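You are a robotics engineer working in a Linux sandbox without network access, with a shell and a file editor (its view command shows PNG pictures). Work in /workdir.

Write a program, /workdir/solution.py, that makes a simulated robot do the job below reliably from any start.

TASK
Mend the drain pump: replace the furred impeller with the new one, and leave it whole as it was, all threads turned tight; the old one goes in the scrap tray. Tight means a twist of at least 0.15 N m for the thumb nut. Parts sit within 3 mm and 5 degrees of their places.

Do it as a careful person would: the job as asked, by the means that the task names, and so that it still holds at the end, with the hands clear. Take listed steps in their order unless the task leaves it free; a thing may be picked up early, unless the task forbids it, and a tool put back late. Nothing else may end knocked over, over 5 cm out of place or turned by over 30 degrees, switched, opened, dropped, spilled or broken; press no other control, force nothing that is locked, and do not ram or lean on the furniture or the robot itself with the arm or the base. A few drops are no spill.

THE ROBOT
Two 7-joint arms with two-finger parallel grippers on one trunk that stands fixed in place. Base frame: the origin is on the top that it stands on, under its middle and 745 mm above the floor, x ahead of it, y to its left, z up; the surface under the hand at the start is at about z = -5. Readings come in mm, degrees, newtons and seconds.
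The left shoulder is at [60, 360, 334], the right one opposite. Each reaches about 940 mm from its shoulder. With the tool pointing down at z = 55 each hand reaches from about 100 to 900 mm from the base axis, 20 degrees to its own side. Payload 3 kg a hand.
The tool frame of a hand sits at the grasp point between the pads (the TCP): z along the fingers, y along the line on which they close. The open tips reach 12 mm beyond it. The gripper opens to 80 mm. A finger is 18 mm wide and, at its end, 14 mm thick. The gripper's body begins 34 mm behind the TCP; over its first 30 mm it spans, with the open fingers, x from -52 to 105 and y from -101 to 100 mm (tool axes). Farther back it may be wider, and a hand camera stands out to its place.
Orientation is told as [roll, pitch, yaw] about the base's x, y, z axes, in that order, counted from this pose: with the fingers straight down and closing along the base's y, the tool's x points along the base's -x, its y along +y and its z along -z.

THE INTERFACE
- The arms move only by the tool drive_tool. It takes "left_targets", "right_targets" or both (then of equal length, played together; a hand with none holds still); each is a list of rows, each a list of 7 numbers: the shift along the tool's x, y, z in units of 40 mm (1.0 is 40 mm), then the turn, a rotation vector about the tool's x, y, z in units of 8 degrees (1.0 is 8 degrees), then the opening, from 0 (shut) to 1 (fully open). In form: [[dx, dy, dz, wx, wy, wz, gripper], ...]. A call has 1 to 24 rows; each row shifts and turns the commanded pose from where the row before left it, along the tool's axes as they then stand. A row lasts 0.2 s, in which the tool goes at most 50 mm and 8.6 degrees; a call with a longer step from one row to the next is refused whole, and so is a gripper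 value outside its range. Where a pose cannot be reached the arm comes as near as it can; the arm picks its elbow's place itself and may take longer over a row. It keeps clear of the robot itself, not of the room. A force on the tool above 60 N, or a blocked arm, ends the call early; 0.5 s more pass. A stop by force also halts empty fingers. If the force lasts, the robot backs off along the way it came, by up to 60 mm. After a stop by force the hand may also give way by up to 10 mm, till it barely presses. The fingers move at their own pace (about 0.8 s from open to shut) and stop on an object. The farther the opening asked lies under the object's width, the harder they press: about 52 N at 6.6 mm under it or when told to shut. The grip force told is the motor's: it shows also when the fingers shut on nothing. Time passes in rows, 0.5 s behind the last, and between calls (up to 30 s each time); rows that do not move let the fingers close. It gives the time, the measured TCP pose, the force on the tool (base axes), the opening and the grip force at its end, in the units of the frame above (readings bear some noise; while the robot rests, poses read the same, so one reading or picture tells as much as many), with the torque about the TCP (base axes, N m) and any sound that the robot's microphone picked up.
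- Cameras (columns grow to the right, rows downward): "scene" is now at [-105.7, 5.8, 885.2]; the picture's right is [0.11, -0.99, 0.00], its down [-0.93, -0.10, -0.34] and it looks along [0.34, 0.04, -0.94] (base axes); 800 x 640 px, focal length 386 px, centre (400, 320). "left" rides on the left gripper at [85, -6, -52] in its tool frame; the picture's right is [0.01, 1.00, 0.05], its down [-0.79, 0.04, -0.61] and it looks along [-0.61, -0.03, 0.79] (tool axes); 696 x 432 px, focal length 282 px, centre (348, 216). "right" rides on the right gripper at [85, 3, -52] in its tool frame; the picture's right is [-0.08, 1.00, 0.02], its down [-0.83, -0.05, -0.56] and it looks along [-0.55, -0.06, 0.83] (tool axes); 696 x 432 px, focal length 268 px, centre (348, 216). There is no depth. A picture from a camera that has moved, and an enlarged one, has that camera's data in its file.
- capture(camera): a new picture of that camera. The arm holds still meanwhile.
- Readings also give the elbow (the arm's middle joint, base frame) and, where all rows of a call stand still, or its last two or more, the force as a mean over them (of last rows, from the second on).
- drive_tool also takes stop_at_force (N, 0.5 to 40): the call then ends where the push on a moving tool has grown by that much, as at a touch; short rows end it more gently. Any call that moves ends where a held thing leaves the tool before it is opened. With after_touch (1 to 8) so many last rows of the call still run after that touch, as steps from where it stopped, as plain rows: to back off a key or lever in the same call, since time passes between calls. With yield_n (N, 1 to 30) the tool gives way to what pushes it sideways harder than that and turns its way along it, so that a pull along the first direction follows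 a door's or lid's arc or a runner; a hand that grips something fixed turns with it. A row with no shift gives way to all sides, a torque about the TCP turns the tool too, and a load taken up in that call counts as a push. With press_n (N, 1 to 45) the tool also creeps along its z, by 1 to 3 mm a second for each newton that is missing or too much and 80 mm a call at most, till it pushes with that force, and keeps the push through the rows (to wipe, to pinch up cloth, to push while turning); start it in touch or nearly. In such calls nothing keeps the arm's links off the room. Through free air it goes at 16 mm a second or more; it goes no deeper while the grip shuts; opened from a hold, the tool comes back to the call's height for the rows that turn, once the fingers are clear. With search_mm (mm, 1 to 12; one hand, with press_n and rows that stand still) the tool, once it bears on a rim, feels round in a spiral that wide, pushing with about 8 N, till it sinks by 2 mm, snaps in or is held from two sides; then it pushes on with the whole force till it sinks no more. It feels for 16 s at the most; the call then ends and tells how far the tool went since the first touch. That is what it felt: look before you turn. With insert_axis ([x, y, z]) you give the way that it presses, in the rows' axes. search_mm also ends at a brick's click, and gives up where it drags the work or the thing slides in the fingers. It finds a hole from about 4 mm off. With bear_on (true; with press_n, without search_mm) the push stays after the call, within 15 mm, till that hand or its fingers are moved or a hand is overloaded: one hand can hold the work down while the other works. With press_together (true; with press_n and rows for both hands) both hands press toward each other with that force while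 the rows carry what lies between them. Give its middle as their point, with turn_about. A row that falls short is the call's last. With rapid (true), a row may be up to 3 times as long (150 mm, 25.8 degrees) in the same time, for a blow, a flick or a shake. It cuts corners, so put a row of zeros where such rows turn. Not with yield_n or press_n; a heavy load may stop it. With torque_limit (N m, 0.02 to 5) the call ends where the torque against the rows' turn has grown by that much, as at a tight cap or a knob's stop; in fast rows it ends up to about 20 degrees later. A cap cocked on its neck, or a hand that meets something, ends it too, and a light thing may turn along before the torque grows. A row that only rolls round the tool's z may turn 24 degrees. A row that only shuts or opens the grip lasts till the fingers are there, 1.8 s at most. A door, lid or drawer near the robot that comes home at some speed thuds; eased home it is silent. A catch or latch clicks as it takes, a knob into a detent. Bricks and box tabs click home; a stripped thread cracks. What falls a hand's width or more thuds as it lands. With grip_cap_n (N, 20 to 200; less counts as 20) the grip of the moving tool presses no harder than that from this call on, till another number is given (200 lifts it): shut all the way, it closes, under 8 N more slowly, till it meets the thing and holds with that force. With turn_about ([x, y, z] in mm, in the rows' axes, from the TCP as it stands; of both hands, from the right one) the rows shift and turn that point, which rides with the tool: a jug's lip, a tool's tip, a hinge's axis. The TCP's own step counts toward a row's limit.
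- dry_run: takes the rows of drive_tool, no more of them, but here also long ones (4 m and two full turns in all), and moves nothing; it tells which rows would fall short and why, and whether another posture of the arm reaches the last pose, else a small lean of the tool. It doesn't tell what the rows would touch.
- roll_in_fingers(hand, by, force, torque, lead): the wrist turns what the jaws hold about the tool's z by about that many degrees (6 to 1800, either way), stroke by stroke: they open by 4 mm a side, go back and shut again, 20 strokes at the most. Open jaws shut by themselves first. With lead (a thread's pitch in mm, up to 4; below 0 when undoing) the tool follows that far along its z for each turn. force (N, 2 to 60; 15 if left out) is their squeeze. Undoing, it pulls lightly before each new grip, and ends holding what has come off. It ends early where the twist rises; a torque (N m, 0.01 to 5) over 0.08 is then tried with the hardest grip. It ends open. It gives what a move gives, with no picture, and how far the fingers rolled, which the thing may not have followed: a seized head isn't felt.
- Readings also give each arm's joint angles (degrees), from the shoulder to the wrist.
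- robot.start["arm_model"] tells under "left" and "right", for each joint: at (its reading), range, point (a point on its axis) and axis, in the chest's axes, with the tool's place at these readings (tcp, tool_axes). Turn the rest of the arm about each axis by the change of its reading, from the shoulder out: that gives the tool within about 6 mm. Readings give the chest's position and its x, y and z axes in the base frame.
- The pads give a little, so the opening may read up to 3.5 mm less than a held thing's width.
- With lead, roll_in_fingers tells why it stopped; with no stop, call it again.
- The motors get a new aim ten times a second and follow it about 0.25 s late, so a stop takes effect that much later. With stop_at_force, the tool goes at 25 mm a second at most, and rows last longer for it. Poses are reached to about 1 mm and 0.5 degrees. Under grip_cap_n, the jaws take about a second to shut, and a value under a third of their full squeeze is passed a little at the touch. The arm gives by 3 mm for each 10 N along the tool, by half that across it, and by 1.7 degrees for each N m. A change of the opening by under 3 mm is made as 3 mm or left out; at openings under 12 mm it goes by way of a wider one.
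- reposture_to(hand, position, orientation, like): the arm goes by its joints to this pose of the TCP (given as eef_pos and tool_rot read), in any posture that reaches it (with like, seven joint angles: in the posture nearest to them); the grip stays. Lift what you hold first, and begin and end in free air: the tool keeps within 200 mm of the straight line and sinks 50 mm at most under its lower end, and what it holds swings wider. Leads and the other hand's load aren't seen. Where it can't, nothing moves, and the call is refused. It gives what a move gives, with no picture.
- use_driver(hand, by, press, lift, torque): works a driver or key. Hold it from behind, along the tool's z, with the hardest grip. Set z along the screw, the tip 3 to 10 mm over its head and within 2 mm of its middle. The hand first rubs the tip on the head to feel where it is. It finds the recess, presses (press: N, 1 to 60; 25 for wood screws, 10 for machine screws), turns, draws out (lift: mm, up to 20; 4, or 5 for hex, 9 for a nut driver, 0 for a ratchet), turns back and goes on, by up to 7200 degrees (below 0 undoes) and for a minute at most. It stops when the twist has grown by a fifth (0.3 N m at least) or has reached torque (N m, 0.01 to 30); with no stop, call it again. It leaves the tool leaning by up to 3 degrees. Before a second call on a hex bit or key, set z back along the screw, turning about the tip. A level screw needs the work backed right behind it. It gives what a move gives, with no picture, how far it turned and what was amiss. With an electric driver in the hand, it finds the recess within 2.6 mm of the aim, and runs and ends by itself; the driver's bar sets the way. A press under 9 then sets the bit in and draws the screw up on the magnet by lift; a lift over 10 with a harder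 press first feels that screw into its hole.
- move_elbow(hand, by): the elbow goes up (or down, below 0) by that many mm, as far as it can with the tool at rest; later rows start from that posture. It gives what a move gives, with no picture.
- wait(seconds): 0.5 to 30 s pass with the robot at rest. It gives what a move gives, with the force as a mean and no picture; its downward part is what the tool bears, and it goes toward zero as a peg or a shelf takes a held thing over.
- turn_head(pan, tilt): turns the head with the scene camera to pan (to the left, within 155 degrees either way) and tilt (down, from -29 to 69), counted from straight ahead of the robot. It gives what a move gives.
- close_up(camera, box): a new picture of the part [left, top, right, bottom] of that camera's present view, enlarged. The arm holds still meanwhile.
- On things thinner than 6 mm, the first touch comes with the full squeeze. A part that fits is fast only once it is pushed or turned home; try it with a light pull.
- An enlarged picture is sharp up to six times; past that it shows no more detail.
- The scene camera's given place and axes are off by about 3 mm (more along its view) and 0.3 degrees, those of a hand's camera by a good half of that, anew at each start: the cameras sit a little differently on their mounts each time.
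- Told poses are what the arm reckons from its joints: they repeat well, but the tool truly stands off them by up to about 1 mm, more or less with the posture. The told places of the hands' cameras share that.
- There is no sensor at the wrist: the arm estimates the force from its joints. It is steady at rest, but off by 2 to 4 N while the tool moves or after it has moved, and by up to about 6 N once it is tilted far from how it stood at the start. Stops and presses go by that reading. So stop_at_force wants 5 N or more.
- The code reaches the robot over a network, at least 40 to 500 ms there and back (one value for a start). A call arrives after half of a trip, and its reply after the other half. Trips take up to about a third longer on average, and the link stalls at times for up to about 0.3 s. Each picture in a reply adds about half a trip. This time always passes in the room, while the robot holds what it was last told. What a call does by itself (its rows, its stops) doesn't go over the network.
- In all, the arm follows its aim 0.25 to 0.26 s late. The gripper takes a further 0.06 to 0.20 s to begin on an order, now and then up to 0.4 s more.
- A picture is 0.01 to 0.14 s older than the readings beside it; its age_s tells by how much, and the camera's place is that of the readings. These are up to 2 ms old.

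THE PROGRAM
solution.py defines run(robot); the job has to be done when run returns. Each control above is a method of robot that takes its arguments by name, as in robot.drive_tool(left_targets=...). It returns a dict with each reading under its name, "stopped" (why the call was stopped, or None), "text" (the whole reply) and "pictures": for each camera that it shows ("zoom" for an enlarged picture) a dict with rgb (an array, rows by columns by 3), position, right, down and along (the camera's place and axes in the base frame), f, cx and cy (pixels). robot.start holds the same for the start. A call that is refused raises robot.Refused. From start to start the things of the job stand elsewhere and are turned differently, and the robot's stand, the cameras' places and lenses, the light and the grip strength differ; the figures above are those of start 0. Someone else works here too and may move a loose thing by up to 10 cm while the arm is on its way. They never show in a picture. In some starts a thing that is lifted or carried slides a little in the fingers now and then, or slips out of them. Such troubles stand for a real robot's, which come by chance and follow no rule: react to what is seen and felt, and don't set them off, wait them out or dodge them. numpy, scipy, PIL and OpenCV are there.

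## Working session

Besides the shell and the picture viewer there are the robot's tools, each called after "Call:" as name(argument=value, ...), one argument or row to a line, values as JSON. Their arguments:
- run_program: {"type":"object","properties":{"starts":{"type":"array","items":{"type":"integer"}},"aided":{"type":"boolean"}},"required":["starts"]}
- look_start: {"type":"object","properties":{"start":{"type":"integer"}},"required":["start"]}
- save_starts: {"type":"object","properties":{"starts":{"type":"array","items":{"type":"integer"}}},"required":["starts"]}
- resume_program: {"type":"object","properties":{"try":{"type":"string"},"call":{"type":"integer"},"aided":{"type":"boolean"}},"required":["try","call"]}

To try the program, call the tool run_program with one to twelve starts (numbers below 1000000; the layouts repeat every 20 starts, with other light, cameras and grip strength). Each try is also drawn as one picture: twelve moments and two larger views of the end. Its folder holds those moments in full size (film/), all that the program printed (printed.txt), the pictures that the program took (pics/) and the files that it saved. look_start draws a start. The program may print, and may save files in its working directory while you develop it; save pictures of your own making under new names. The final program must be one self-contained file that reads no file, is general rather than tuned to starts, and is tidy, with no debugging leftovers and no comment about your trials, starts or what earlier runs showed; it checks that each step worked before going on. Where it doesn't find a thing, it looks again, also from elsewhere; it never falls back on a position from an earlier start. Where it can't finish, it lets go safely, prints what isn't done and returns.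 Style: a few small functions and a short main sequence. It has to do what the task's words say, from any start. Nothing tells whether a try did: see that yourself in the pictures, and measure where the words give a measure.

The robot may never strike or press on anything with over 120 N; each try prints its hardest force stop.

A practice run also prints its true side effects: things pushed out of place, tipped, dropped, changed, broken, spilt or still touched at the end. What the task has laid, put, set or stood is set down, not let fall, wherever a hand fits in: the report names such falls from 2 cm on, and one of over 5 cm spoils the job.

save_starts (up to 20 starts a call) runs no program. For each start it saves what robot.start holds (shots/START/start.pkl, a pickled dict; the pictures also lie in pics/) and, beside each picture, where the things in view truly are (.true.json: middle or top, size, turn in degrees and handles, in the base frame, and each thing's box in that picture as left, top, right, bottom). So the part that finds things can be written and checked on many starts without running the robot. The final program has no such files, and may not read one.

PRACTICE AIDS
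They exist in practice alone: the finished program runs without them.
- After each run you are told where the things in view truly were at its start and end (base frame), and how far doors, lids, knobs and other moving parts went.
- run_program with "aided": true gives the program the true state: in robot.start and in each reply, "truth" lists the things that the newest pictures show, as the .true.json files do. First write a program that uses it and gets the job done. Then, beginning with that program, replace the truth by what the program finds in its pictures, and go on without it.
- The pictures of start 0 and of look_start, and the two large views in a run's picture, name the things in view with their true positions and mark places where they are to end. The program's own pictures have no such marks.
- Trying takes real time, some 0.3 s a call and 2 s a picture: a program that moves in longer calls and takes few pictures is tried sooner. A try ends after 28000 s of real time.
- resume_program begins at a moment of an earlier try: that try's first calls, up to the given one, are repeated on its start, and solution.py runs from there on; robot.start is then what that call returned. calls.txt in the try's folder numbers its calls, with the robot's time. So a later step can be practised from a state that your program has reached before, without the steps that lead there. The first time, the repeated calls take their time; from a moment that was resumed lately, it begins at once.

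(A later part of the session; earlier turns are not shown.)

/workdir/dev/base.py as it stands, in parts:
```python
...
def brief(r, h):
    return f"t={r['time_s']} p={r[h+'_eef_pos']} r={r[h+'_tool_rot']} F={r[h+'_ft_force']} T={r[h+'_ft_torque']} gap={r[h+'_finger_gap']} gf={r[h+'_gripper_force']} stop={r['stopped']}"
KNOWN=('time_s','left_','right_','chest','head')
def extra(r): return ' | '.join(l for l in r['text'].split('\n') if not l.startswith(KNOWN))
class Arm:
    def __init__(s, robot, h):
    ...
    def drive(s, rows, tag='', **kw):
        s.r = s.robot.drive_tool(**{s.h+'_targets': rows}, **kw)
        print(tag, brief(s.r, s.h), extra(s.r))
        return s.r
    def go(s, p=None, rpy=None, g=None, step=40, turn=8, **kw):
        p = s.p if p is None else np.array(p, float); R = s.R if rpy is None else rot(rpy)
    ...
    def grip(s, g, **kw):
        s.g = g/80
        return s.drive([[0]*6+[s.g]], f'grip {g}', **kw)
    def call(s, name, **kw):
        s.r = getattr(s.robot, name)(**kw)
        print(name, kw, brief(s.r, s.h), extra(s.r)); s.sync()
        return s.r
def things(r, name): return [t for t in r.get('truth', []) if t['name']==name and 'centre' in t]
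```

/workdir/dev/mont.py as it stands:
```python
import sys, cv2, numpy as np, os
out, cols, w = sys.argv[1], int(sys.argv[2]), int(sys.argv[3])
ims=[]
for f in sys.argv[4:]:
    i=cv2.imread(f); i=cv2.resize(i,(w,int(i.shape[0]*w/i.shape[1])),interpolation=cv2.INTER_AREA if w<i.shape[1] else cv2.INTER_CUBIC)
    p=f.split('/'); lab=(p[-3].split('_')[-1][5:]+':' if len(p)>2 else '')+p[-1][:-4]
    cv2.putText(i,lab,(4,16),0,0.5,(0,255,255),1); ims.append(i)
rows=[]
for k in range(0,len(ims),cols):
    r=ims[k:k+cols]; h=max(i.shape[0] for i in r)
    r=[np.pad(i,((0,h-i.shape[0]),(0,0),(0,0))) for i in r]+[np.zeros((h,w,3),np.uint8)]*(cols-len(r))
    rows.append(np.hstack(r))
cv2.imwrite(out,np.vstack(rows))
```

```bash
cd /workdir/runs/003_start0; sed 's/right joints allow a turn about the tool.s z of//' printed.txt; ls pics/*.png
```

```text
go [ 400. -217.  320.] t=1.3 p=[400.2, -217.8, 319.6] r=[0.0, -0.2, 0.0] F=[1.4, -0.2, 0.2] T=[0.07, 0.3, -0.09] gap=79.9 gf=0.0 stop=None : [130.0, -280.0]
go [288. -31. 172.] t=4.5 p=[287.7, -31.4, 172.3] r=[0.2, 0.3, 90.0] F=[0.9, -0.1, 0.7] T=[-0.04, 0.02, 0.07] gap=36.4 gf=0.1 stop=None : [160.0, -170.0]
go [288. -31. 117.] t=6.1 p=[288.4, -31.2, 117.0] r=[0.2, 0.2, 89.8] F=[-0.9, 0.9, 0.3] T=[-0.14, 0.09, 0.16] gap=36.4 gf=0.1 stop=None : [150.0, -170.0]
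   TRUTH [('new impeller', [101.0, -19.0, 5.0], -101.0, 0), ('pump housing', [276.0, 16.0, 81.0], -92.0, 0), ('thumb nut', [291.0, 62.0, 91.0], -92.0, 0), ('thumb nut', [288.0, -31.0, 92.0], 112.0, 0)]
go [288. -31.  97.] t=7.9 p=[288.0, -31.4, 96.5] r=[0.2, 0.2, 89.8] F=[-0.6, 0.6, 1.1] T=[-0.3, 0.07, -0.17] gap=36.4 gf=0.1 stop=None : [150.0, -180.0]
   TRUTH [('new impeller', [101.0, -19.0, 5.0], -101.0, 0), ('pump housing', [276.0, 16.0, 81.0], -92.0, 0), ('thumb nut', [291.0, 62.0, 91.0], -92.0, 0), ('thumb nut', [288.0, -31.0, 92.0], 112.0, 0)]
grip 0 t=10.3 p=[287.6, -31.4, 96.5] r=[0.2, 0.2, 89.9] F=[-1.9, 0.9, 1.0] T=[-0.31, 0.11, -0.16] gap=20.7 gf=16.3 stop=None : [150.0, -180.0]
   TRUTH [('new impeller', [101.0, -19.0, 5.0], -101.0, 0), ('pump housing', [276.0, 16.0, 81.0], -92.0, 0), ('thumb nut', [291.0, 62.0, 91.0], -92.0, 0), ('thumb nut', [288.0, -31.0, 92.0], 112.0, 0)]
roll_in_fingers {'hand': 'right', 'by': -360, 'force': 30, 'lead': -1.5} t=47.1 p=[287.4, -30.7, 98.9] r=[0.1, -0.1, 90.3] F=[-0.7, 0.5, 0.1] T=[-0.27, 0.08, 0.0] gap=33.1 gf=0.0 stop=None fingers rolled: -360.0 | strokes: 4
   TRUTH [('new impeller', [101.0, -19.0, 5.0], -101.0, 0), ('pump housing', [276.0, 16.0, 81.0], -92.0, 0), ('thumb nut', [291.0, 62.0, 91.0], -92.0, 0), ('thumb nut', [288.0, -31.0, 93.0], 105.0, 0)]
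roll_in_fingers {'hand': 'right', 'by': -1080, 'force': 30, 'lead': -1.5} t=113.2 p=[287.5, -31.0, 102.5] r=[0.2, -0.1, -68.6] F=[-1.0, 1.3, 0.3] T=[-0.07, 0.05, 0.12] gap=32.0 gf=0.2 stop=None fingers rolled: -920.0 | strokes: 6
   TRUTH [('new impeller', [101.0, -19.0, 5.0], -101.0, 0), ('pump housing', [276.0, 16.0, 81.0], -92.0, 0), ('thumb nut', [291.0, 62.0, 91.0], -92.0, 0), ('thumb nut', [288.0, -31.0, 94.0], -54.0, 0)]
roll_in_fingers {'hand': 'right', 'by': -1080, 'force': 30, 'lead': -1.5} t=187.8 p=[287.5, -30.7, 106.7] r=[0.6, 0.0, -66.8] F=[-1.6, 0.6, 0.4] T=[-0.16, -0.12, -0.21] gap=32.0 gf=0.1 stop=None fingers rolled: -900.0 | strokes: 6
   TRUTH [('new impeller', [101.0, -19.0, 5.0], -101.0, 0), ('pump housing', [276.0, 16.0, 81.0], -92.0, 0), ('thumb nut', [291.0, 62.0, 91.0], -92.0, 0), ('thumb nut', [288.0, -31.0, 96.0], 128.0, 0)]
roll_in_fingers {'hand': 'right', 'by': -1080, 'force': 30, 'lead': -1.5} t=206.3 p=[287.4, -30.6, 112.0] r=[0.5, 0.1, -66.8] F=[-0.2, 0.3, -1.5] T=[-0.21, -0.05, -0.07] gap=20.2 gf=30.8 stop=it has come off its thread and is still held fingers rolled: -180.0 | strokes: 2 | stopped: it has come off its thread and is still held
   TRUTH [('new impeller', [101.0, -19.0, 5.0], -101.0, 0), ('pump housing', [276.0, 16.0, 81.0], -92.0, 0), ('thumb nut', [291.0, 62.0, 91.0], -92.0, 0), ('thumb nut', [287.0, -30.0, 102.0], -52.0, 1), ('furred impeller', [289.0, 16.0, 69.0], -92.0, 0)]
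go [287.4 -30.6 142. ] t=208.8 p=[286.9, -31.6, 141.7] r=[0.5, 0.1, -66.8] F=[-0.4, 0.7, -1.1] T=[-0.14, 0.01, -0.11] gap=20.2 gf=21.3 stop=None : [350.0, -10.0]
   TRUTH [('new impeller', [101.0, -19.0, 5.0], -101.0, 0), ('pump housing', [276.0, 16.0, 81.0], -92.0, 0), ('thumb nut', [291.0, 62.0, 91.0], -92.0, 0), ('thumb nut', [287.0, -31.0, 132.0], -52.0, 1), ('furred impeller', [289.0, 16.0, 69.0], -92.0, 0)]
go [158. -31. 140.] t=211.0 p=[157.3, -32.1, 139.8] r=[0.5, 0.2, -66.9] F=[-0.3, 0.5, 0.5] T=[0.0, -0.1, -0.12] gap=20.2 gf=21.7 stop=None : [330.0, -30.0]
go [158. -31.  30.] t=212.6 p=[157.4, -29.7, 43.0] r=[1.0, 0.5, -67.1] F=[-0.4, 0.1, -0.8] T=[-0.11, -0.03, 0.04] gap=20.2 gf=21.6 stop=stopped in row 3 (right hand): the force on the tool passed its limit at 67 N (the readings are from after the stop); the commanded pose is now the measured one : [360.0, -40.0] | stops so far: 1, the hardest at 67 N | stopped in row 3 (right hand): the force on the tool passed its limit at 67 N (the readings are from after the stop); the commanded pose is now the measured one
go [158. -31.   0.] t=214.0 p=[157.2, -30.0, 42.3] r=[1.1, 0.5, -67.4] F=[-0.5, 0.7, 0.8] T=[-0.06, -0.02, -0.04] gap=20.2 gf=21.3 stop=stopped in row 3 (right hand): the force on the tool changed by as much as was asked; the commanded pose now lies on the row's line, as far along as the tool got : [360.0, -40.0] | stops so far: 1, the hardest at 67 N | stopped in row 3 (right hand): the force on the tool changed by as much as was asked; the commanded pose now lies on the row's line, as far along as the tool got
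   TRUTH [('new impeller', [101.0, -19.0, 5.0], -101.0, 0), ('pump housing', [276.0, 16.0, 81.0], -92.0, 0), ('thumb nut', [291.0, 62.0, 91.0], -92.0, 0), ('thumb nut', [157.0, -29.0, 32.0], -53.0, 2)]
grip 36 t=215.9 p=[157.3, -30.3, 43.0] r=[0.9, 0.3, -67.0] F=[-0.8, -1.3, 2.1] T=[-0.07, -0.04, -0.17] gap=36.2 gf=0.1 stop=None : [360.0, -40.0] | stops so far: 1, the hardest at 67 N
go [157.2 -30.  182.3] t=217.5 p=[158.7, -29.1, 181.6] r=[0.6, 0.2, -66.8] F=[-0.3, 0.5, -0.9] T=[-0.13, -0.11, -0.14] gap=36.2 gf=0.1 stop=None : [330.0, -30.0] | stops so far: 1, the hardest at 67 N
   TRUTH [('new impeller', [101.0, -19.0, 5.0], -101.0, 0), ('pump housing', [276.0, 16.0, 81.0], -92.0, 0), ('thumb nut', [291.0, 62.0, 91.0], -92.0, 0), ('thumb nut', [222.0, -12.0, 1.0], -98.0, 180)]
go [291.  62. 171.] t=220.2 p=[189.8, -5.3, 178.6] r=[0.6, 0.1, -28.0] F=[-0.8, 0.3, 0.1] T=[-0.19, 0.01, -0.02] gap=36.2 gf=0.1 stop=None right hand out of reach, approached as far as the arm can: row 6 (row 6: joint 2, 7 at its end (1 is at the shoulder); short by 9.0 mm and 8.0 degrees) | : [330.0, 0.0] | stops so far: 1, the hardest at 67 N
go [291.  62. 116.] t=222.0 p=[191.8, -4.3, 123.8] r=[0.8, 0.1, -29.1] F=[-0.7, 0.3, 0.3] T=[-0.1, 0.17, 0.0] gap=36.2 gf=0.1 stop=None : [330.0, 0.0] | stops so far: 1, the hardest at 67 N
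   TRUTH [('new impeller', [101.0, -19.0, 5.0], -101.0, 0), ('pump housing', [276.0, 16.0, 81.0], -92.0, 0), ('thumb nut', [291.0, 62.0, 91.0], -92.0, 0), ('thumb nut', [222.0, -12.0, 1.0], -98.0, 180)]
go [291.  62.  96.] t=224.7 p=[190.4, -4.4, 103.2] r=[0.7, 0.0, -28.6] F=[-1.1, 0.6, 0.7] T=[-0.21, -0.15, -0.03] gap=36.2 gf=0.0 stop=None : [330.0, 0.0] | stops so far: 1, the hardest at 67 N
   TRUTH [('new impeller', [101.0, -19.0, 5.0], -101.0, 0), ('pump housing', [276.0, 16.0, 81.0], -92.0, 0), ('thumb nut', [291.0, 62.0, 91.0], -92.0, 0), ('thumb nut', [222.0, -12.0, 1.0], -98.0, 180)]
grip 0 t=227.7 p=[190.3, -4.4, 103.0] r=[0.7, 0.0, -28.5] F=[-0.9, 0.8, 0.6] T=[-0.16, -0.11, 0.02] gap=1.1 gf=0.0 stop=None : [330.0, 0.0] | stops so far: 1, the hardest at 67 N
   TRUTH [('new impeller', [101.0, -19.0, 5.0], -101.0, 0), ('pump housing', [276.0, 16.0, 81.0], -92.0, 0), ('thumb nut', [291.0, 62.0, 91.0], -92.0, 0), ('thumb nut', [222.0, -12.0, 1.0], -98.0, 180)]
roll_in_fingers {'hand': 'right', 'by': -360, 'force': 30, 'lead': -1.5} t=230.4 p=[190.2, -4.4, 104.0] r=[0.7, 0.0, -28.5] F=[-0.6, 1.0, 0.5] T=[-0.15, -0.11, 0.0] gap=1.1 gf=0.0 stop=the jaws are shut, and hold nothing stops so far: 1, the hardest at 67 N | fingers rolled: 0.0 | strokes: 0 | stopped: the jaws are shut, and hold nothing
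   TRUTH [('new impeller', [101.0, -19.0, 5.0], -101.0, 0), ('pump housing', [276.0, 16.0, 81.0], -92.0, 0), ('thumb nut', [291.0, 62.0, 91.0], -92.0, 0), ('thumb nut', [222.0, -12.0, 1.0], -98.0, 180)]
roll_in_fingers {'hand': 'right', 'by': -1080, 'force': 30, 'lead': -1.5} t=233.1 p=[191.2, -3.3, 105.0] r=[0.7, 0.0, -28.5] F=[-0.4, 0.5, -0.2] T=[-0.11, -0.08, 0.04] gap=1.1 gf=0.0 stop=the jaws are shut, and hold nothing stops so far: 1, the hardest at 67 N | fingers rolled: 0.0 | strokes: 0 | stopped: the jaws are shut, and hold nothing
   TRUTH [('new impeller', [101.0, -19.0, 5.0], -101.0, 0), ('pump housing', [276.0, 16.0, 81.0], -92.0, 0), ('thumb nut', [291.0, 62.0, 91.0], -92.0, 0), ('thumb nut', [222.0, -12.0, 1.0], -98.0, 180)]
roll_in_fingers {'hand': 'right', 'by': -1080, 'force': 30, 'lead': -1.5} t=234.6 p=[191.2, -3.3, 105.1] r=[0.7, 0.0, -28.5] F=[-0.9, 0.7, -0.6] T=[-0.12, -0.15, 0.02] gap=1.1 gf=0.1 stop=the jaws are shut, and hold nothing stops so far: 1, the hardest at 67 N | fingers rolled: 0.0 | strokes: 0 | stopped: the jaws are shut, and hold nothing
   TRUTH [('new impeller', [101.0, -19.0, 5.0], -101.0, 0), ('pump housing', [276.0, 16.0, 81.0], -92.0, 0), ('thumb nut', [291.0, 62.0, 91.0], -92.0, 0), ('thumb nut', [222.0, -12.0, 1.0], -98.0, 180)]
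roll_in_fingers {'hand': 'right', 'by': -1080, 'force': 30, 'lead': -1.5} t=236.2 p=[191.2, -3.3, 105.1] r=[0.7, 0.0, -28.5] F=[-0.8, 0.6, -0.7] T=[-0.1, -0.15, 0.02] gap=1.1 gf=0.2 stop=the jaws are shut, and hold nothing stops so far: 1, the hardest at 67 N | fingers rolled: 0.0 | strokes: 0 | stopped: the jaws are shut, and hold nothing
   TRUTH [('new impeller', [101.0, -19.0, 5.0], -101.0, 0), ('pump housing', [276.0, 16.0, 81.0], -92.0, 0), ('thumb nut', [291.0, 62.0, 91.0], -92.0, 0), ('thumb nut', [222.0, -12.0, 1.0], -98.0, 180)]
go [191.2  -3.3 135.1] t=238.5 p=[193.7, -2.1, 110.3] r=[0.8, 0.0, -29.0] F=[-0.7, 0.0, -0.7] T=[-0.11, -0.05, 0.13] gap=1.1 gf=0.1 stop=None right hand out of reach, approached as far as the arm can: row 2 (row 2: joint 7 at its end (1 is at the shoulder); short by 5.0 mm and 1.0 degrees) | : [320.0, 0.0] | stops so far: 1, the hardest at 67 N
   TRUTH [('new impeller', [101.0, -19.0, 5.0], -101.0, 0), ('pump housing', [276.0, 16.0, 81.0], -92.0, 0), ('thumb nut', [291.0, 62.0, 91.0], -92.0, 0), ('thumb nut', [222.0, -12.0, 1.0], -98.0, 180)]
go [161.  62. 140.] t=240.9 p=[165.1, 63.1, 115.8] r=[0.7, 0.0, -29.0] F=[-0.9, 0.7, 0.0] T=[-0.13, -0.12, -0.04] gap=1.1 gf=0.2 stop=None : [320.0, 0.0] | stops so far: 1, the hardest at 67 N
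go [161.  62.  30.] t=242.6 p=[165.3, 62.9, 7.7] r=[0.7, -0.2, -28.9] F=[0.4, 0.2, 0.7] T=[-0.08, 0.09, 0.03] gap=1.1 gf=0.0 stop=stopped in row 3 (right hand): the force on the tool passed its limit at 60 N (the readings are from after the stop); the commanded pose is now the measured one : [320.0, 0.0] | stops so far: 2, the hardest at 67 N | stopped in row 3 (right hand): the force on the tool passed its limit at 60 N (the readings are from after the stop); the commanded pose is now the measured one
go [161.  62.   0.] t=243.8 p=[165.1, 62.9, 7.7] r=[0.6, -0.1, -28.9] F=[0.2, 0.1, 0.6] T=[-0.11, 0.08, -0.03] gap=1.1 gf=0.0 stop=stopped in row 2 (right hand): the force on the tool changed by as much as was asked; the commanded pose now lies on the row's line, as far along as the tool got : [320.0, 0.0] | stops so far: 2, the hardest at 67 N | stopped in row 2 (right hand): the force on the tool changed by as much as was asked; the commanded pose now lies on the row's line, as far along as the tool got
   TRUTH [('new impeller', [101.0, -19.0, 5.0], -101.0, 0), ('pump housing', [276.0, 16.0, 81.0], -92.0, 0), ('thumb nut', [291.0, 62.0, 91.0], -92.0, 0), ('thumb nut', [222.0, -12.0, 1.0], -98.0, 180)]
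grip 36 t=246.3 p=[164.0, 63.8, 7.9] r=[0.6, -0.1, -28.9] F=[-0.4, 0.0, -0.1] T=[-0.06, -0.08, 0.1] gap=36.0 gf=0.0 stop=None : [320.0, 0.0] | stops so far: 2, the hardest at 67 N
go [165.1  62.9 147.7] t=248.1 p=[164.5, 63.7, 147.8] r=[0.6, -0.1, -29.0] F=[-0.3, 0.8, 0.1] T=[-0.17, 0.11, -0.01] gap=36.0 gf=0.1 stop=None : [360.0, 0.0] | stops so far: 2, the hardest at 67 N
   TRUTH [('new impeller', [101.0, -19.0, 5.0], -101.0, 0), ('pump housing', [276.0, 16.0, 81.0], -92.0, 0), ('thumb nut', [291.0, 62.0, 91.0], -92.0, 0), ('thumb nut', [222.0, -12.0, 1.0], -98.0, 180)]
go [289.5  15.5 140. ] t=249.7 p=[178.9, 58.0, 146.9] r=[0.6, -0.1, -25.6] F=[-0.4, 0.6, -0.8] T=[-0.07, 0.13, -0.09] gap=40.0 gf=0.1 stop=None right hand out of reach, approached as far as the arm can: row 1 (row 1: joint 7 at its end (1 is at the shoulder); short by 18.0 mm and 4.0 degrees) | : [330.0, 0.0] | stops so far: 2, the hardest at 67 N
   TRUTH [('new impeller', [101.0, -19.0, 5.0], -101.0, 0), ('pump housing', [276.0, 16.0, 81.0], -92.0, 0), ('thumb nut', [291.0, 62.0, 91.0], -92.0, 0), ('thumb nut', [222.0, -12.0, 1.0], -98.0, 180)]
pics/000_left.png
pics/000_right.png
pics/000_scene.png
pics/005_right.png
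pics/007_right.png
pics/009_right.png
pics/012_right.png
pics/015_right.png
pics/018_right.png
pics/021_right.png
pics/023_right.png
pics/027_right.png
pics/031_right.png
pics/034_right.png
pics/036_right.png
pics/038_right.png
pics/041_right.png
pics/043_right.png
pics/045_right.png
pics/047_right.png
pics/049_right.png
pics/054_right.png
pics/057_right.png
pics/059_right.png
pics/060_zoom.png
```

```bash
cd /workdir; python3 dev/mont.py tmp/a.png 2 696 runs/003_start0/pics/0{05,09,21,23,27,31}_right.png
```

```text
(no output)
```

View /workdir/tmp/a.png

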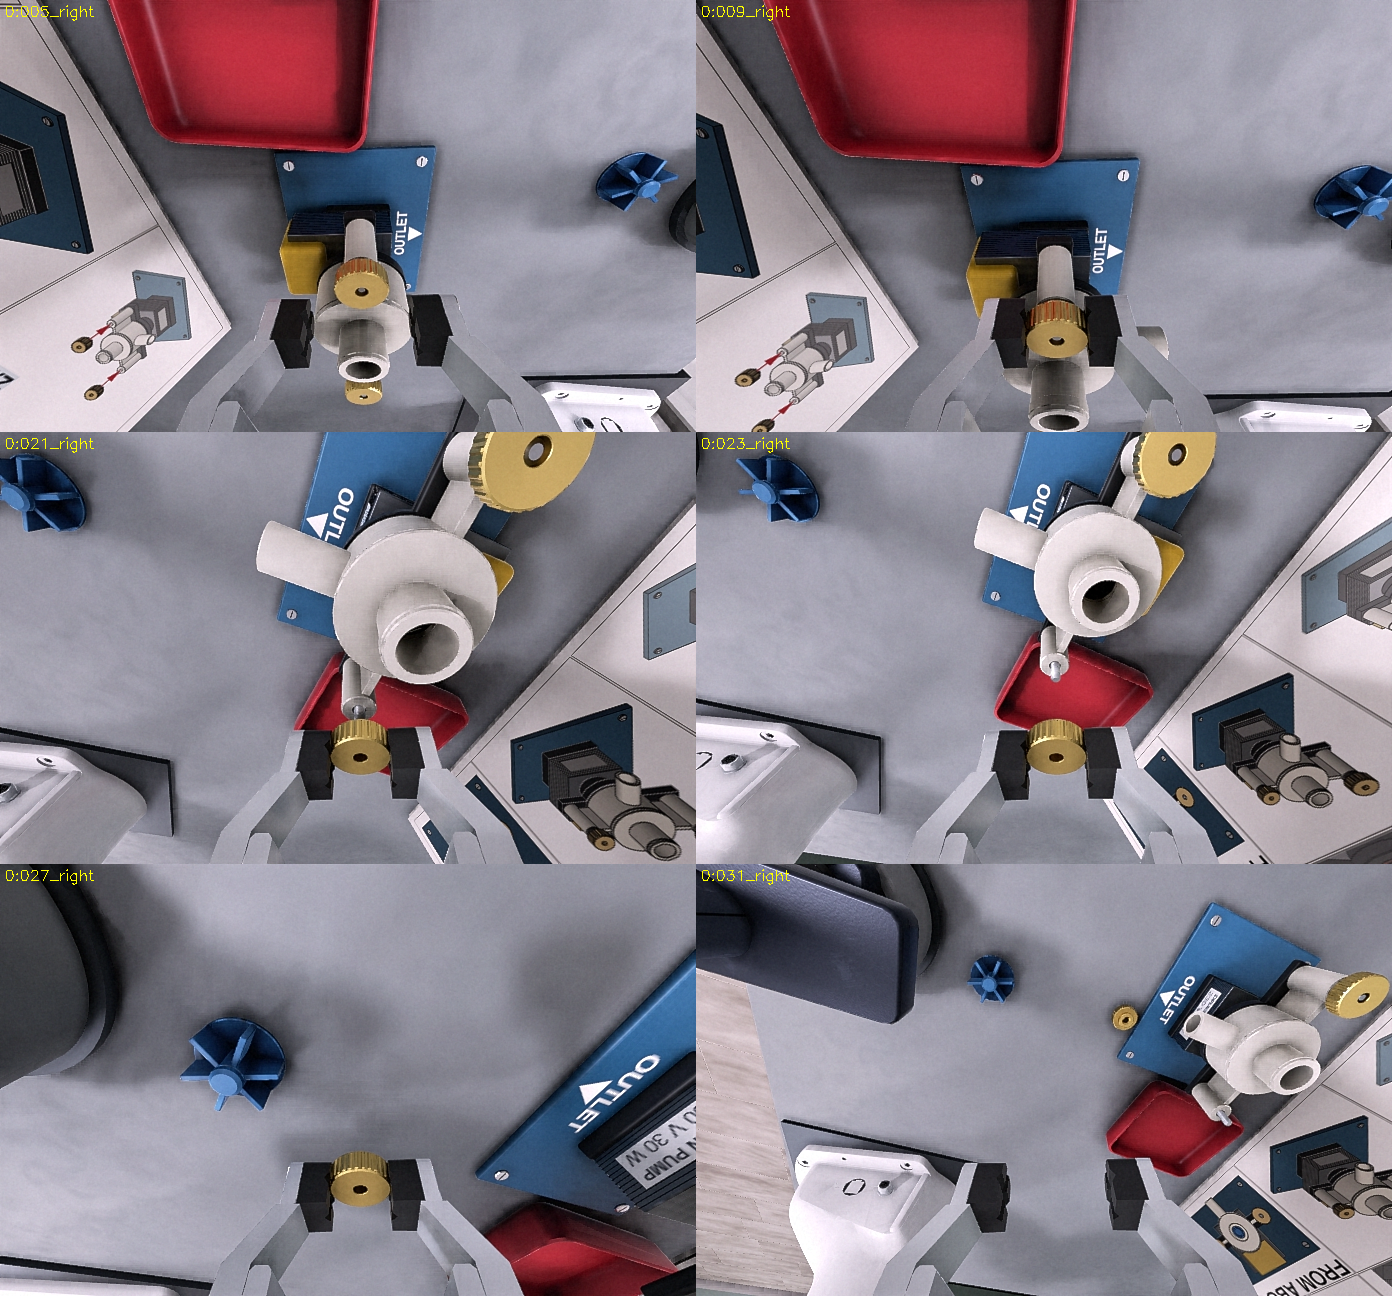

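```bash
cd /workdir; python3 - <<'EOF'
s=open('dev/base.py').read()
s=s.replace("""def extra(r): return ' | '.join(l for l in r['text'].split('\\n') if not l.startswith(KNOWN))""",
"""def extra(r): return ' | '.join(l.replace("joints allow a turn about the tool's z of",'') for l in r['text'].split('\\n') if not l.startswith(KNOWN+('stopped','stops so')))""")
s+='''
def truth(r, skip=('leaflet','scrap tray')): print('   TRUTH',' '.join(f"{t['name'].split()[0]}{[int(v) for v in t['centre']]}y{t['yaw']:.0f}t{t['tilt']}" for t in r.get('truth',[]) if 'centre' in t and t['name'] not in skip))
'''
open('dev/base.py','w').write(s)
EOF
cat dev/base.py > solution.py; cat >> solution.py <<'EOF'
def run(robot):
    nuts=sorted([t['centre'] for t in things(robot.start,'thumb nut')], key=lambda c:c[1])
    R = Arm(robot,'right'); L=Arm(robot,'left')
    def see(box=[260,250,460,374]): truth(robot.close_up(camera='right',box=box))
    R.go([400,-217,320])
    for n,park in zip(nuts,([380,200],[330,200])):
        n=np.array(n)
        R.go(n+[0,0,80],[0,0,0],g=36)
        R.go(n+[0,0,4],step=15)
        R.grip(0,grip_cap_n=40)
        see()
        for k in range(5):
            R.drive([[0,0,0,0,0,0,0]]+[[0,0,-0.7/15/40,0,0,-3,0]]*10+[[0]*7],'fw')
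            R.drive([[0,0,0,0,0,0,.36]]+[[0,0,0,0,0,3,.36]]*10+[[0]*6+[.36]],'bk')
        see()
        for k in range(4):
            r=R.call('roll_in_fingers',hand='right',by=-1800,force=30,lead=-0.7)
            see()
            if r['right_gripper_force']>3: break
        R.g=0
        R.go(R.p+[0,0,40],step=5,stop_at_force=10)
        j7=R.r['right_joint angles'][6]
        if j7<-90: R.go(rpy=[0,0,150])
        R.go(rpy=[0,0,90])
        R.go([*park,140])
        R.go([*park,30],stop_at_force=10)
        R.go([*park,0],step=2,stop_at_force=6)
        see()
        R.grip(36)
        R.go(R.p+[0,0,140])
    R.go([289.5,15.5,140],[0,0,0],g=40)
    truth(robot.capture(camera='right'))
    R.go([289.5,15.5,98],step=10,stop_at_force=10)
    R.grip(0)
    truth(robot.capture(camera='right'))
    R.go(R.p+[0,0,10],step=2,stop_at_force=30)
    R.go(R.p+[0,0,50],step=5,stop_at_force=30)
    truth(robot.capture(camera='right'))
    R.go([280,140,160],[0,0,45])
    R.go([262,200,160],[0,0,90])
    R.go([255,200,60],stop_at_force=8)
    R.go([255,200,20],step=2,stop_at_force=6)
    R.grip(40)
    truth(robot.capture(camera='right'))
    R.go(R.p+[0,0,110])
    R.go([289.5,15.5,110],[0,0,90],g=60)
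    truth(robot.capture(camera='right'))
    see([240,160,480,310])
    R.go([289.5,80,130])
    see([250,20,460,150])
EOF
```

```text
(no output)
```

Call:
run_program(
  starts=[0],
  aided=true,
)

```text
start 0: the program ran to its end; ended at 173 s after 77 calls; force stops 4, the hardest at 120 N; side effects: dp nut0 was turned back after it was tightened; picture: runs/004_start0/film.png
truly, at the start (base frame, mm): new impeller middle [101.0, -19.0, 5.0], turned -101.0 degrees; pump housing middle [276.0, 16.0, 81.0], turned -92.0 degrees; thumb nut middle [291.0, 62.0, 91.0], turned -92.0 degrees; thumb nut middle [288.0, -31.0, 92.0], turned 112.0 degrees; scrap tray top [336.0, -115.0, -1.0], turned -8.0 degrees; leaflet middle [536.0, -70.0, 126.0], turned -88.0 degrees; scrap tray middle [336.0, -115.0, 8.0], turned -8.0 degrees
truly, at the end (base frame, mm): new impeller middle [101.0, -19.0, 5.0], turned -101.0 degrees; pump housing middle [276.0, 16.0, 81.0], turned -92.0 degrees; thumb nut middle [291.0, 62.0, 93.0], turned 58.0 degrees; thumb nut middle [288.0, -31.0, 93.0], turned -65.0 degrees; furred impeller middle [289.0, 16.0, 69.0], turned -92.0 degrees; scrap tray top [336.0, -115.0, -1.0], turned -8.0 degrees; scrap tray middle [336.0, -115.0, 8.0], turned -8.0 degrees; leaflet middle [536.0, -70.0, 126.0], turned -88.0 degrees
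9] r=[0.1, -0.2, 0.4] F=[0.1, 1.3, 0.5] T=[-0.18, -0.1, 0.05] gap=23.8 gf=35.8 stop=None right : [10.0, -310.0]
   TRUTH new[101, -19, 5]y-101t0 pump[276, 16, 81]y-92t0 thumb[291, 62, 93]y58t0 thumb[288, -31, 93]y-65t0
go [289.5  15.5 108. ] t=148.9 p=[290.8, 14.9, 99.3] r=[0.1, -0.2, 0.4] F=[1.9, 7.9, -22.3] T=[-0.16, -0.12, 0.06] gap=23.8 gf=35.9 stop=None right : [10.0, -310.0]
go [289.5  15.5 158. ] t=150.9 p=[290.2, 15.0, 133.8] r=[0.4, -0.2, 0.4] F=[-0.5, -0.3, 0.0] T=[0.03, 0.03, 0.02] gap=0.0 gf=24.9 stop=stopped in row 6 (right hand): the held thing left the tool; the commanded pose is now the measured one right : [10.0, -310.0]
   TRUTH new[101, -19, 5]y-101t0 pump[276, 16, 81]y-92t0 thumb[291, 62, 93]y58t0 thumb[288, -31, 93]y-65t0
go [280. 140. 160.] t=153.3 p=[279.4, 140.6, 159.2] r=[0.0, 0.1, 45.3] F=[-0.5, 0.0, -1.3] T=[0.02, -0.09, -0.09] gap=0.0 gf=27.3 stop=None right : [80.0, -270.0]
go [262. 200. 160.] t=155.3 p=[262.1, 200.5, 159.3] r=[0.2, 0.1, 90.2] F=[-1.3, 0.7, 0.8] T=[-0.23, -0.25, 0.03] gap=0.0 gf=26.6 stop=None right : [100.0, -230.0]
go [255. 200.  60.] t=160.1 p=[255.3, 200.3, 60.0] r=[0.2, 0.0, 90.0] F=[-1.7, -0.3, 0.5] T=[-0.13, -0.19, -0.04] gap=0.0 gf=26.9 stop=None right : [170.0, -230.0]
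go [255. 200.  20.] t=164.9 p=[255.3, 200.6, 20.1] r=[0.2, 0.0, 90.0] F=[-0.3, 1.3, 0.9] T=[-0.28, 0.01, 0.23] gap=0.0 gf=26.7 stop=None right : [90.0, -230.0]
grip 40 t=166.3 p=[255.3, 200.6, 20.2] r=[0.2, 0.0, 90.0] F=[-0.4, 1.3, 0.9] T=[-0.28, 0.01, 0.22] gap=40.0 gf=0.0 stop=None right : [90.0, -230.0]
   TRUTH new[101, -19, 5]y-101t0 pump[276, 16, 81]y-92t0 thumb[291, 62, 93]y58t0 thumb[288, -31, 93]y-65t0
go [255. 200. 130.] t=168.1 p=[255.4, 200.3, 130.4] r=[0.2, -0.1, 90.0] F=[0.0, 0.7, -1.2] T=[-0.03, -0.05, -0.09] gap=40.0 gf=0.1 stop=None right : [100.0, -230.0]
go [289.5  15.5 110. ] t=169.9 p=[289.6, 16.0, 109.6] r=[0.2, -0.2, 90.0] F=[0.3, 0.6, -0.1] T=[-0.04, 0.0, 0.01] gap=59.9 gf=0.1 stop=None right : [100.0, -220.0]
   TRUTH new[101, -19, 5]y-101t0 pump[276, 16, 81]y-92t0 thumb[291, 62, 93]y58t0 thumb[288, -31, 93]y-65t0
   TRUTH new[101, -19, 5]y-101t0 pump[276, 16, 81]y-92t0 thumb[291, 62, 93]y58t0 thumb[288, -31, 93]y-65t0
go [289.5  80.  130. ] t=172.0 p=[289.9, 80.3, 129.9] r=[0.2, 0.2, 90.0] F=[-1.1, -0.4, 0.7] T=[-0.04, -0.29, -0.1] gap=59.9 gf=0.1 stop=None right : [100.0, -230.0]
   TRUTH new[101, -19, 5]y-101t0 pump[276, 16, 81]y-92t0 thumb[291, 62, 93]y58t0 thumb[288, -31, 93]y-65t0 furred[289, 16, 69]y-92t0
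```

```bash
cd /workdir/runs/004_start0; sed 's/stop=None//;s/, /,/g' printed.txt | head -n -8; ls pics/*.png | xargs
```

```text
go [ 400. -217.  320.] t=1.3 p=[400.0,-217.5,319.6] r=[0.0,-0.2,0.0] F=[1.4,-0.3,0.3] T=[0.1,0.29,-0.07] gap=79.9 gf=0.0  right : [130.0,-280.0]
go [288. -31. 172.] t=3.6 p=[287.9,-31.2,172.4] r=[-0.1,0.1,-0.1] F=[-0.4,0.7,-0.4] T=[-0.08,0.0,0.06] gap=36.4 gf=0.1  right : [110.0,-260.0]
go [288. -31.  96.] t=5.7 p=[288.0,-30.9,97.6] r=[0.2,0.0,0.0] F=[-2.1,-0.7,7.5] T=[-0.1,0.07,0.12] gap=36.0 gf=0.0  right : [60.0,-310.0]
grip 0 t=7.3 p=[288.2,-30.8,97.6] r=[0.1,0.2,0.2] F=[-3.7,-2.3,8.5] T=[-0.12,-0.03,0.11] gap=20.3 gf=34.6  right : [60.0,-310.0]
   TRUTH new[101,-19,5]y-101t0 pump[276,16,81]y-92t0 thumb[291,62,91]y-92t0 thumb[288,-31,92]y111t0
fw t=10.9 p=[287.1,-31.6,97.8] r=[0.0,0.2,-120.0] F=[-4.3,-4.2,11.3] T=[-0.22,0.02,-0.06] gap=20.2 gf=34.9  right : [300.0,-70.0]
bk t=13.7 p=[272.1,-31.1,97.3] r=[-0.7,-0.6,-175.0] F=[0.2,1.4,3.9] T=[0.06,-0.22,0.05] gap=29.3 gf=0.3 stop=stopped in row 5 (right hand): the force on the tool passed its limit at 120 N (the readings are from after the stop); the commanded pose is now the measured one right : [240.0,-130.0]
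fw t=17.7 p=[264.7,-30.7,95.9] r=[-0.6,1.3,-41.6] F=[-14.8,5.7,0.9] T=[-0.06,-0.12,0.19] gap=0.0 gf=9.9  right hand out of reach,approached as far as the arm can: row 7 (row 7: joint 7 at its end (1 is at the shoulder); short by 0.0 mm and 11.0 degrees) | right : [330.0,0.0]
bk t=20.8 p=[250.5,-20.3,95.9] r=[-2.2,1.2,-81.5] F=[-5.6,2.1,0.9] T=[-0.14,-0.09,0.13] gap=28.4 gf=0.1 stop=stopped in row 4 (right hand): the force on the tool passed its limit at 69 N (the readings are from after the stop); the commanded pose is now the measured one right : [280.0,-40.0]
fw t=23.0 p=[250.5,-19.8,96.5] r=[-0.7,2.3,-38.8] F=[-1.2,1.1,-0.2] T=[-0.22,-0.12,0.0] gap=0.0 gf=24.1  right hand out of reach,approached as far as the arm can: row 3 (row 3: joint 7 at its end (1 is at the shoulder); short by 0.0 mm and 6.0 degrees) | right : [320.0,0.0]
bk t=26.6 p=[249.9,-19.4,96.5] r=[2.5,-0.5,80.5] F=[-3.5,1.8,0.1] T=[-0.25,0.03,0.05] gap=28.6 gf=0.0  right : [80.0,-240.0]
fw t=30.6 p=[251.0,-19.8,96.5] r=[-0.6,2.3,-39.1] F=[-1.0,0.3,-0.4] T=[-0.25,-0.25,-0.15] gap=0.0 gf=0.0  right : [320.0,0.0]
bk t=34.0 p=[250.0,-20.0,96.5] r=[2.3,-0.5,80.5] F=[-5.0,0.6,0.8] T=[-0.31,-0.09,-0.12] gap=28.6 gf=0.0  right : [80.0,-240.0]
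fw t=38.0 p=[251.1,-19.8,95.5] r=[-0.6,2.3,-39.0] F=[-1.3,0.4,0.9] T=[-0.11,0.01,0.07] gap=0.4 gf=0.0  right : [320.0,0.0]
bk t=41.6 p=[249.4,-19.9,96.4] r=[2.4,-0.7,80.7] F=[-3.9,3.1,0.2] T=[-0.24,-0.05,0.05] gap=29.0 gf=0.0  right : [80.0,-240.0]
   TRUTH new[101,-19,5]y-101t0 pump[276,16,81]y-92t0 thumb[291,62,91]y-96t0 thumb[288,-31,93]y-65t0
roll_in_fingers {'hand': 'right','by': -1800,'force': 30,'lead': -0.7} t=45.2 p=[250.7,-19.7,96.2] r=[2.4,-0.7,80.8] F=[-1.6,1.6,0.2] T=[-0.23,-0.08,-0.01] gap=0.0 gf=0.0 stop=the jaws are shut,and hold nothing fingers rolled: 0.0 | strokes: 0
   TRUTH new[101,-19,5]y-101t0 pump[276,16,81]y-92t0 thumb[291,62,91]y-96t0 thumb[288,-31,93]y-65t0
roll_in_fingers {'hand': 'right','by': -1800,'force': 30,'lead': -0.7} t=47.9 p=[250.7,-19.7,96.2] r=[2.4,-0.7,80.8] F=[-1.6,1.7,0.3] T=[-0.25,-0.08,-0.01] gap=0.0 gf=0.1 stop=the jaws are shut,and hold nothing fingers rolled: 0.0 | strokes: 0
   TRUTH new[101,-19,5]y-101t0 pump[276,16,81]y-92t0 thumb[291,62,91]y-96t0 thumb[288,-31,93]y-65t0
roll_in_fingers {'hand': 'right','by': -1800,'force': 30,'lead': -0.7} t=50.7 p=[250.7,-19.7,96.2] r=[2.4,-0.7,80.8] F=[-1.5,1.6,0.3] T=[-0.24,-0.08,-0.01] gap=0.0 gf=0.0 stop=the jaws are shut,and hold nothing fingers rolled: 0.0 | strokes: 0
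   TRUTH new[101,-19,5]y-101t0 pump[276,16,81]y-92t0 thumb[291,62,91]y-96t0 thumb[288,-31,93]y-65t0
roll_in_fingers {'hand': 'right','by': -1800,'force': 30,'lead': -0.7} t=53.4 p=[250.7,-19.7,96.2] r=[2.4,-0.7,80.8] F=[-1.5,1.6,0.2] T=[-0.25,-0.08,-0.01] gap=0.0 gf=0.0 stop=the jaws are shut,and hold nothing fingers rolled: 0.0 | strokes: 0
   TRUTH new[101,-19,5]y-101t0 pump[276,16,81]y-92t0 thumb[291,62,91]y-96t0 thumb[288,-31,93]y-65t0
go [250.7 -19.7 136.2] t=56.3 p=[250.1,-19.6,135.9] r=[2.4,-0.7,80.7] F=[-0.8,0.5,0.0] T=[-0.16,-0.16,-0.06] gap=0.0 gf=0.1  right : [90.0,-240.0]
go [250.7 -19.7 136.2] t=57.5 p=[250.3,-19.6,136.4] r=[0.1,0.2,90.1] F=[0.1,-0.1,-0.3] T=[0.05,0.09,0.01] gap=0.0 gf=0.1  right : [90.0,-230.0]
go [380. 200. 140.] t=59.7 p=[379.8,201.2,139.3] r=[0.2,0.3,90.1] F=[-0.6,0.7,0.3] T=[-0.27,-0.16,0.02] gap=0.0 gf=0.1  right : [110.0,-210.0]
go [380. 200.  30.] t=64.9 p=[379.5,200.4,29.1] r=[0.0,0.1,90.1] F=[-0.7,0.1,-0.1] T=[0.0,-0.21,0.19] gap=0.0 gf=0.1  right : [110.0,-210.0]
go [380. 200.   0.] t=68.4 p=[380.0,200.4,7.5] r=[0.0,0.1,90.1] F=[0.0,1.5,0.5] T=[-0.26,-0.06,0.05] gap=0.0 gf=0.1 stop=stopped in row 14 (right hand): the force on the tool changed by as much as was asked; the commanded pose now lies on the row's line,as far along as the tool got right : [110.0,-210.0]
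   TRUTH new[101,-19,5]y-101t0 pump[276,16,81]y-92t0 thumb[291,62,91]y-96t0 thumb[288,-31,93]y-65t0
grip 36 t=70.2 p=[380.0,200.3,7.5] r=[0.0,0.1,90.1] F=[-0.1,1.6,0.3] T=[-0.25,-0.05,0.03] gap=36.0 gf=0.0  right : [110.0,-210.0]
go [380.  200.4 147.5] t=71.8 p=[379.9,199.6,148.2] r=[0.0,0.1,90.1] F=[-0.8,0.3,-0.2] T=[-0.14,-0.11,-0.06] gap=36.0 gf=0.1  right : [110.0,-210.0]
go [291.  62. 171.] t=75.0 p=[290.3,61.7,170.3] r=[-0.1,0.0,-0.4] F=[-0.4,1.3,0.2] T=[-0.12,0.04,0.11] gap=36.0 gf=0.0  right : [10.0,-320.0]
go [291.  62.  95.] t=77.1 p=[290.8,62.1,97.4] r=[-0.4,0.0,-0.2] F=[0.1,2.3,9.5] T=[-0.54,-0.18,0.1] gap=35.8 gf=0.0  right : [10.0,-320.0]
grip 0 t=78.7 p=[291.0,62.0,97.5] r=[0.0,-0.1,-0.1] F=[1.7,-1.2,9.8] T=[-0.27,0.02,0.16] gap=20.3 gf=35.6  right : [10.0,-320.0]
   TRUTH new[101,-19,5]y-101t0 pump[276,16,81]y-92t0 thumb[291,62,91]y-96t0 thumb[288,-31,93]y-65t0
fw t=82.3 p=[291.4,62.7,98.3] r=[0.0,0.3,-120.1] F=[1.6,-1.2,11.7] T=[-0.07,0.04,-0.14] gap=20.2 gf=33.6  right : [250.0,-80.0]
bk t=86.2 p=[293.1,62.1,97.9] r=[-0.1,-0.6,-0.1] F=[7.2,1.4,7.7] T=[-0.16,0.05,0.25] gap=29.0 gf=0.0  right : [10.0,-320.0]
fw t=90.0 p=[290.4,61.1,98.4] r=[0.0,0.1,-120.6] F=[1.0,-6.1,12.2] T=[-0.35,0.13,-0.15] gap=20.0 gf=35.4  right : [250.0,-80.0]
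bk t=94.0 p=[292.7,62.2,97.6] r=[-0.1,-0.5,0.1] F=[5.6,1.6,9.1] T=[-0.48,0.12,0.11] gap=29.0 gf=0.0  right : [10.0,-320.0]
fw t=97.8 p=[290.8,61.4,98.0] r=[0.0,0.2,-120.6] F=[0.0,-2.8,10.9] T=[-0.13,-0.09,-0.01] gap=20.2 gf=36.3  right : [250.0,-80.0]
bk t=101.7 p=[309.4,63.1,98.0] r=[0.2,-1.4,0.9] F=[0.3,-1.1,3.2] T=[-0.06,0.02,-0.17] gap=29.3 gf=0.4 stop=stopped in row 12 (right hand): the force on the tool passed its limit at 86 N (the readings are from after the stop); the commanded pose is now the measured one right : [10.0,-310.0]
fw t=105.5 p=[315.7,62.2,97.4] r=[1.5,1.1,-118.9] F=[13.8,0.0,0.1] T=[-0.11,-0.1,0.04] gap=0.0 gf=31.0  right : [250.0,-70.0]
bk t=109.5 p=[316.9,40.0,98.5] r=[-1.6,2.9,81.3] F=[-0.1,-4.1,0.3] T=[0.02,0.1,0.1] gap=28.8 gf=0.0 stop=stopped in row 9 (right hand): the force on the tool passed its limit at 74 N (the readings are from after the stop); the commanded pose is now the measured one right : [90.0,-230.0]
fw t=113.3 p=[316.8,41.1,98.2] r=[-0.8,-3.2,-42.6] F=[-1.1,0.1,0.4] T=[-0.01,-0.08,-0.2] gap=0.0 gf=0.0  right hand out of reach,approached as far as the arm can: row 11 (row 11: joint 7 at its end (1 is at the shoulder); short by 0.0 mm and 4.0 degrees) | right : [330.0,0.0]
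bk t=117.1 p=[316.1,37.6,99.2] r=[-2.3,2.9,77.3] F=[-2.1,-13.9,6.3] T=[-0.14,0.12,0.41] gap=28.8 gf=0.1  right : [90.0,-240.0]
   TRUTH new[101,-19,5]y-101t0 pump[276,17,81]y-92t0 thumb[291,62,93]y30t0 thumb[288,-31,93]y-65t0
roll_in_fingers {'hand': 'right','by': -1800,'force': 30,'lead': -0.7} t=120.9 p=[316.2,38.1,99.7] r=[-2.1,2.6,77.4] F=[0.1,1.1,0.1] T=[-0.22,-0.03,-0.05] gap=0.0 gf=39.6 stop=the jaws are shut,and hold nothing fingers rolled: 0.0 | strokes: 0
   TRUTH new[101,-19,5]y-101t0 pump[276,17,81]y-92t0 thumb[291,62,93]y58t0 thumb[288,-31,93]y-65t0
go [316.2  38.1 139.7] t=123.7 p=[316.5,37.9,139.5] r=[-2.1,2.6,77.3] F=[-0.4,1.4,-0.8] T=[-0.25,0.06,0.0] gap=0.0 gf=39.5  right : [90.0,-240.0]
go [316.2  38.1 139.7] t=124.9 p=[316.3,38.4,139.9] r=[0.0,0.0,89.9] F=[-0.5,0.5,0.6] T=[-0.19,-0.18,-0.03] gap=0.0 gf=40.4  right : [140.0,-220.0]
go [330. 200. 140.] t=126.7 p=[330.6,200.1,141.2] r=[0.1,0.2,89.7] F=[-1.0,1.0,-0.6] T=[-0.18,-0.16,-0.12] gap=0.0 gf=39.8  right : [170.0,-220.0]
go [330. 200.  30.] t=131.9 p=[330.7,199.8,31.0] r=[0.0,0.0,89.7] F=[0.3,-0.3,0.6] T=[0.05,-0.03,0.04] gap=0.0 gf=40.3  right : [100.0,-220.0]
go [330. 200.   0.] t=135.5 p=[330.1,199.8,7.3] r=[0.0,0.0,89.8] F=[-0.2,0.0,2.1] T=[-0.08,0.0,0.06] gap=0.0 gf=39.4 stop=stopped in row 14 (right hand): the force on the tool changed by as much as was asked; the commanded pose now lies on the row's line,as far along as the tool got right : [100.0,-220.0]
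   TRUTH new[101,-19,5]y-101t0 pump[276,17,81]y-92t0 thumb[291,62,93]y58t0 thumb[288,-31,93]y-65t0
grip 36 t=137.3 p=[330.1,199.8,7.3] r=[0.0,0.0,89.8] F=[-0.2,0.4,1.6] T=[-0.08,0.0,0.06] gap=36.0 gf=0.0  right : [100.0,-220.0]
go [330.1 199.8 147.3] t=138.9 p=[330.7,199.6,148.0] r=[0.0,-0.1,89.8] F=[-0.1,-0.4,-0.6] T=[0.15,-0.14,0.02] gap=36.0 gf=0.0  right : [140.0,-220.0]
go [289.5  15.5 140. ] t=142.1 p=[290.5,15.2,139.6] r=[0.3,-0.3,0.1] F=[0.6,0.7,0.1] T=[-0.13,0.12,-0.05] gap=40.0 gf=0.0  right : [10.0,-310.0]
   TRUTH new[101,-19,5]y-101t0 pump[276,17,81]y-92t0 thumb[291,62,93]y58t0 thumb[288,-31,93]y-65t0
go [289.5  15.5  98. ] t=145.1 p=[290.6,15.2,97.8] r=[0.2,-0.2,0.3] F=[0.3,0.5,1.9] T=[-0.18,-0.07,0.08] gap=40.1 gf=0.5  right : [10.0,-310.0]
grip 0 t=146.7 p=[290.5,15.2,97.9] r=[0.1,-0.2,0.4] F=[0.1,1.3,0.5] T=[-0.18,-0.1,0.05] gap=23.8 gf=35.8  right : [10.0,-310.0]
   TRUTH new[101,-19,5]y-101t0 pump[276,16,81]y-92t0 thumb[291,62,93]y58t0 thumb[288,-31,93]y-65t0
go [289.5  15.5 108. ] t=148.9 p=[290.8,14.9,99.3] r=[0.1,-0.2,0.4] F=[1.9,7.9,-22.3] T=[-0.16,-0.12,0.06] gap=23.8 gf=35.9  right : [10.0,-310.0]
go [289.5  15.5 158. ] t=150.9 p=[290.2,15.0,133.8] r=[0.4,-0.2,0.4] F=[-0.5,-0.3,0.0] T=[0.03,0.03,0.02] gap=0.0 gf=24.9 stop=stopped in row 6 (right hand): the held thing left the tool; the commanded pose is now the measured one right : [10.0,-310.0]
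   TRUTH new[101,-19,5]y-101t0 pump[276,16,81]y-92t0 thumb[291,62,93]y58t0 thumb[288,-31,93]y-65t0
go [280. 140. 160.] t=153.3 p=[279.4,140.6,159.2] r=[0.0,0.1,45.3] F=[-0.5,0.0,-1.3] T=[0.02,-0.09,-0.09] gap=0.0 gf=27.3  right : [80.0,-270.0]
go [262. 200. 160.] t=155.3 p=[262.1,200.5,159.3] r=[0.2,0.1,90.2] F=[-1.3,0.7,0.8] T=[-0.23,-0.25,0.03] gap=0.0 gf=26.6  right : [100.0,-230.0]
go [255. 200.  60.] t=160.1 p=[255.3,200.3,60.0] r=[0.2,0.0,90.0] F=[-1.7,-0.3,0.5] T=[-0.13,-0.19,-0.04] gap=0.0 gf=26.9  right : [170.0,-230.0]
go [255. 200.  20.] t=164.9 p=[255.3,200.6,20.1] r=[0.2,0.0,90.0] F=[-0.3,1.3,0.9] T=[-0.28,0.01,0.23] gap=0.0 gf=26.7  right : [90.0,-230.0]
pics/000_left.png pics/000_right.png pics/000_scene.png pics/006_zoom.png pics/022_zoom.png pics/025_zoom.png pics/027_zoom.png pics/030_zoom.png pics/032_zoom.png pics/040_zoom.png pics/048_zoom.png pics/064_zoom.png pics/067_zoom.png pics/074_zoom.png pics/079_right.png pics/083_right.png pics/086_right.png pics/094_right.png pics/097_right.png pics/098_zoom.png pics/100_zoom.png
```

```bash
cd /workdir; python3 - <<'EOF'
s=open('dev/base.py').read()
s=s.replace("""        print(tag, brief(s.r, s.h), extra(s.r))
""","""        print(tag, brief(s.r, s.h), extra(s.r))
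        if 'passed its limit' in (s.r['stopped'] or '') or 'out of reach' in s.r['text']: raise SystemError('abort')
""")
s=s.replace("""gf={r[h+'_gripper_force']} stop={r['stopped']}\"""","""gf={r[h+'_gripper_force']} {(r['stopped'] or '').split('; the commanded')[0]}\".replace(', ',',')""")
open('dev/base.py','w').write(s)
t=open('solution.py').read(); t=t[t.index('def run'):]
t=t.replace("R.go(n+[0,0,4],step=15)","R.go(n+[0,0,20],step=15);R.go([*n[:2],99.3],step=4,stop_at_force=8)").replace('range(5)','range(4)')
open('solution.py','w').write(s+t)
EOF
```

```text
(no output)
```

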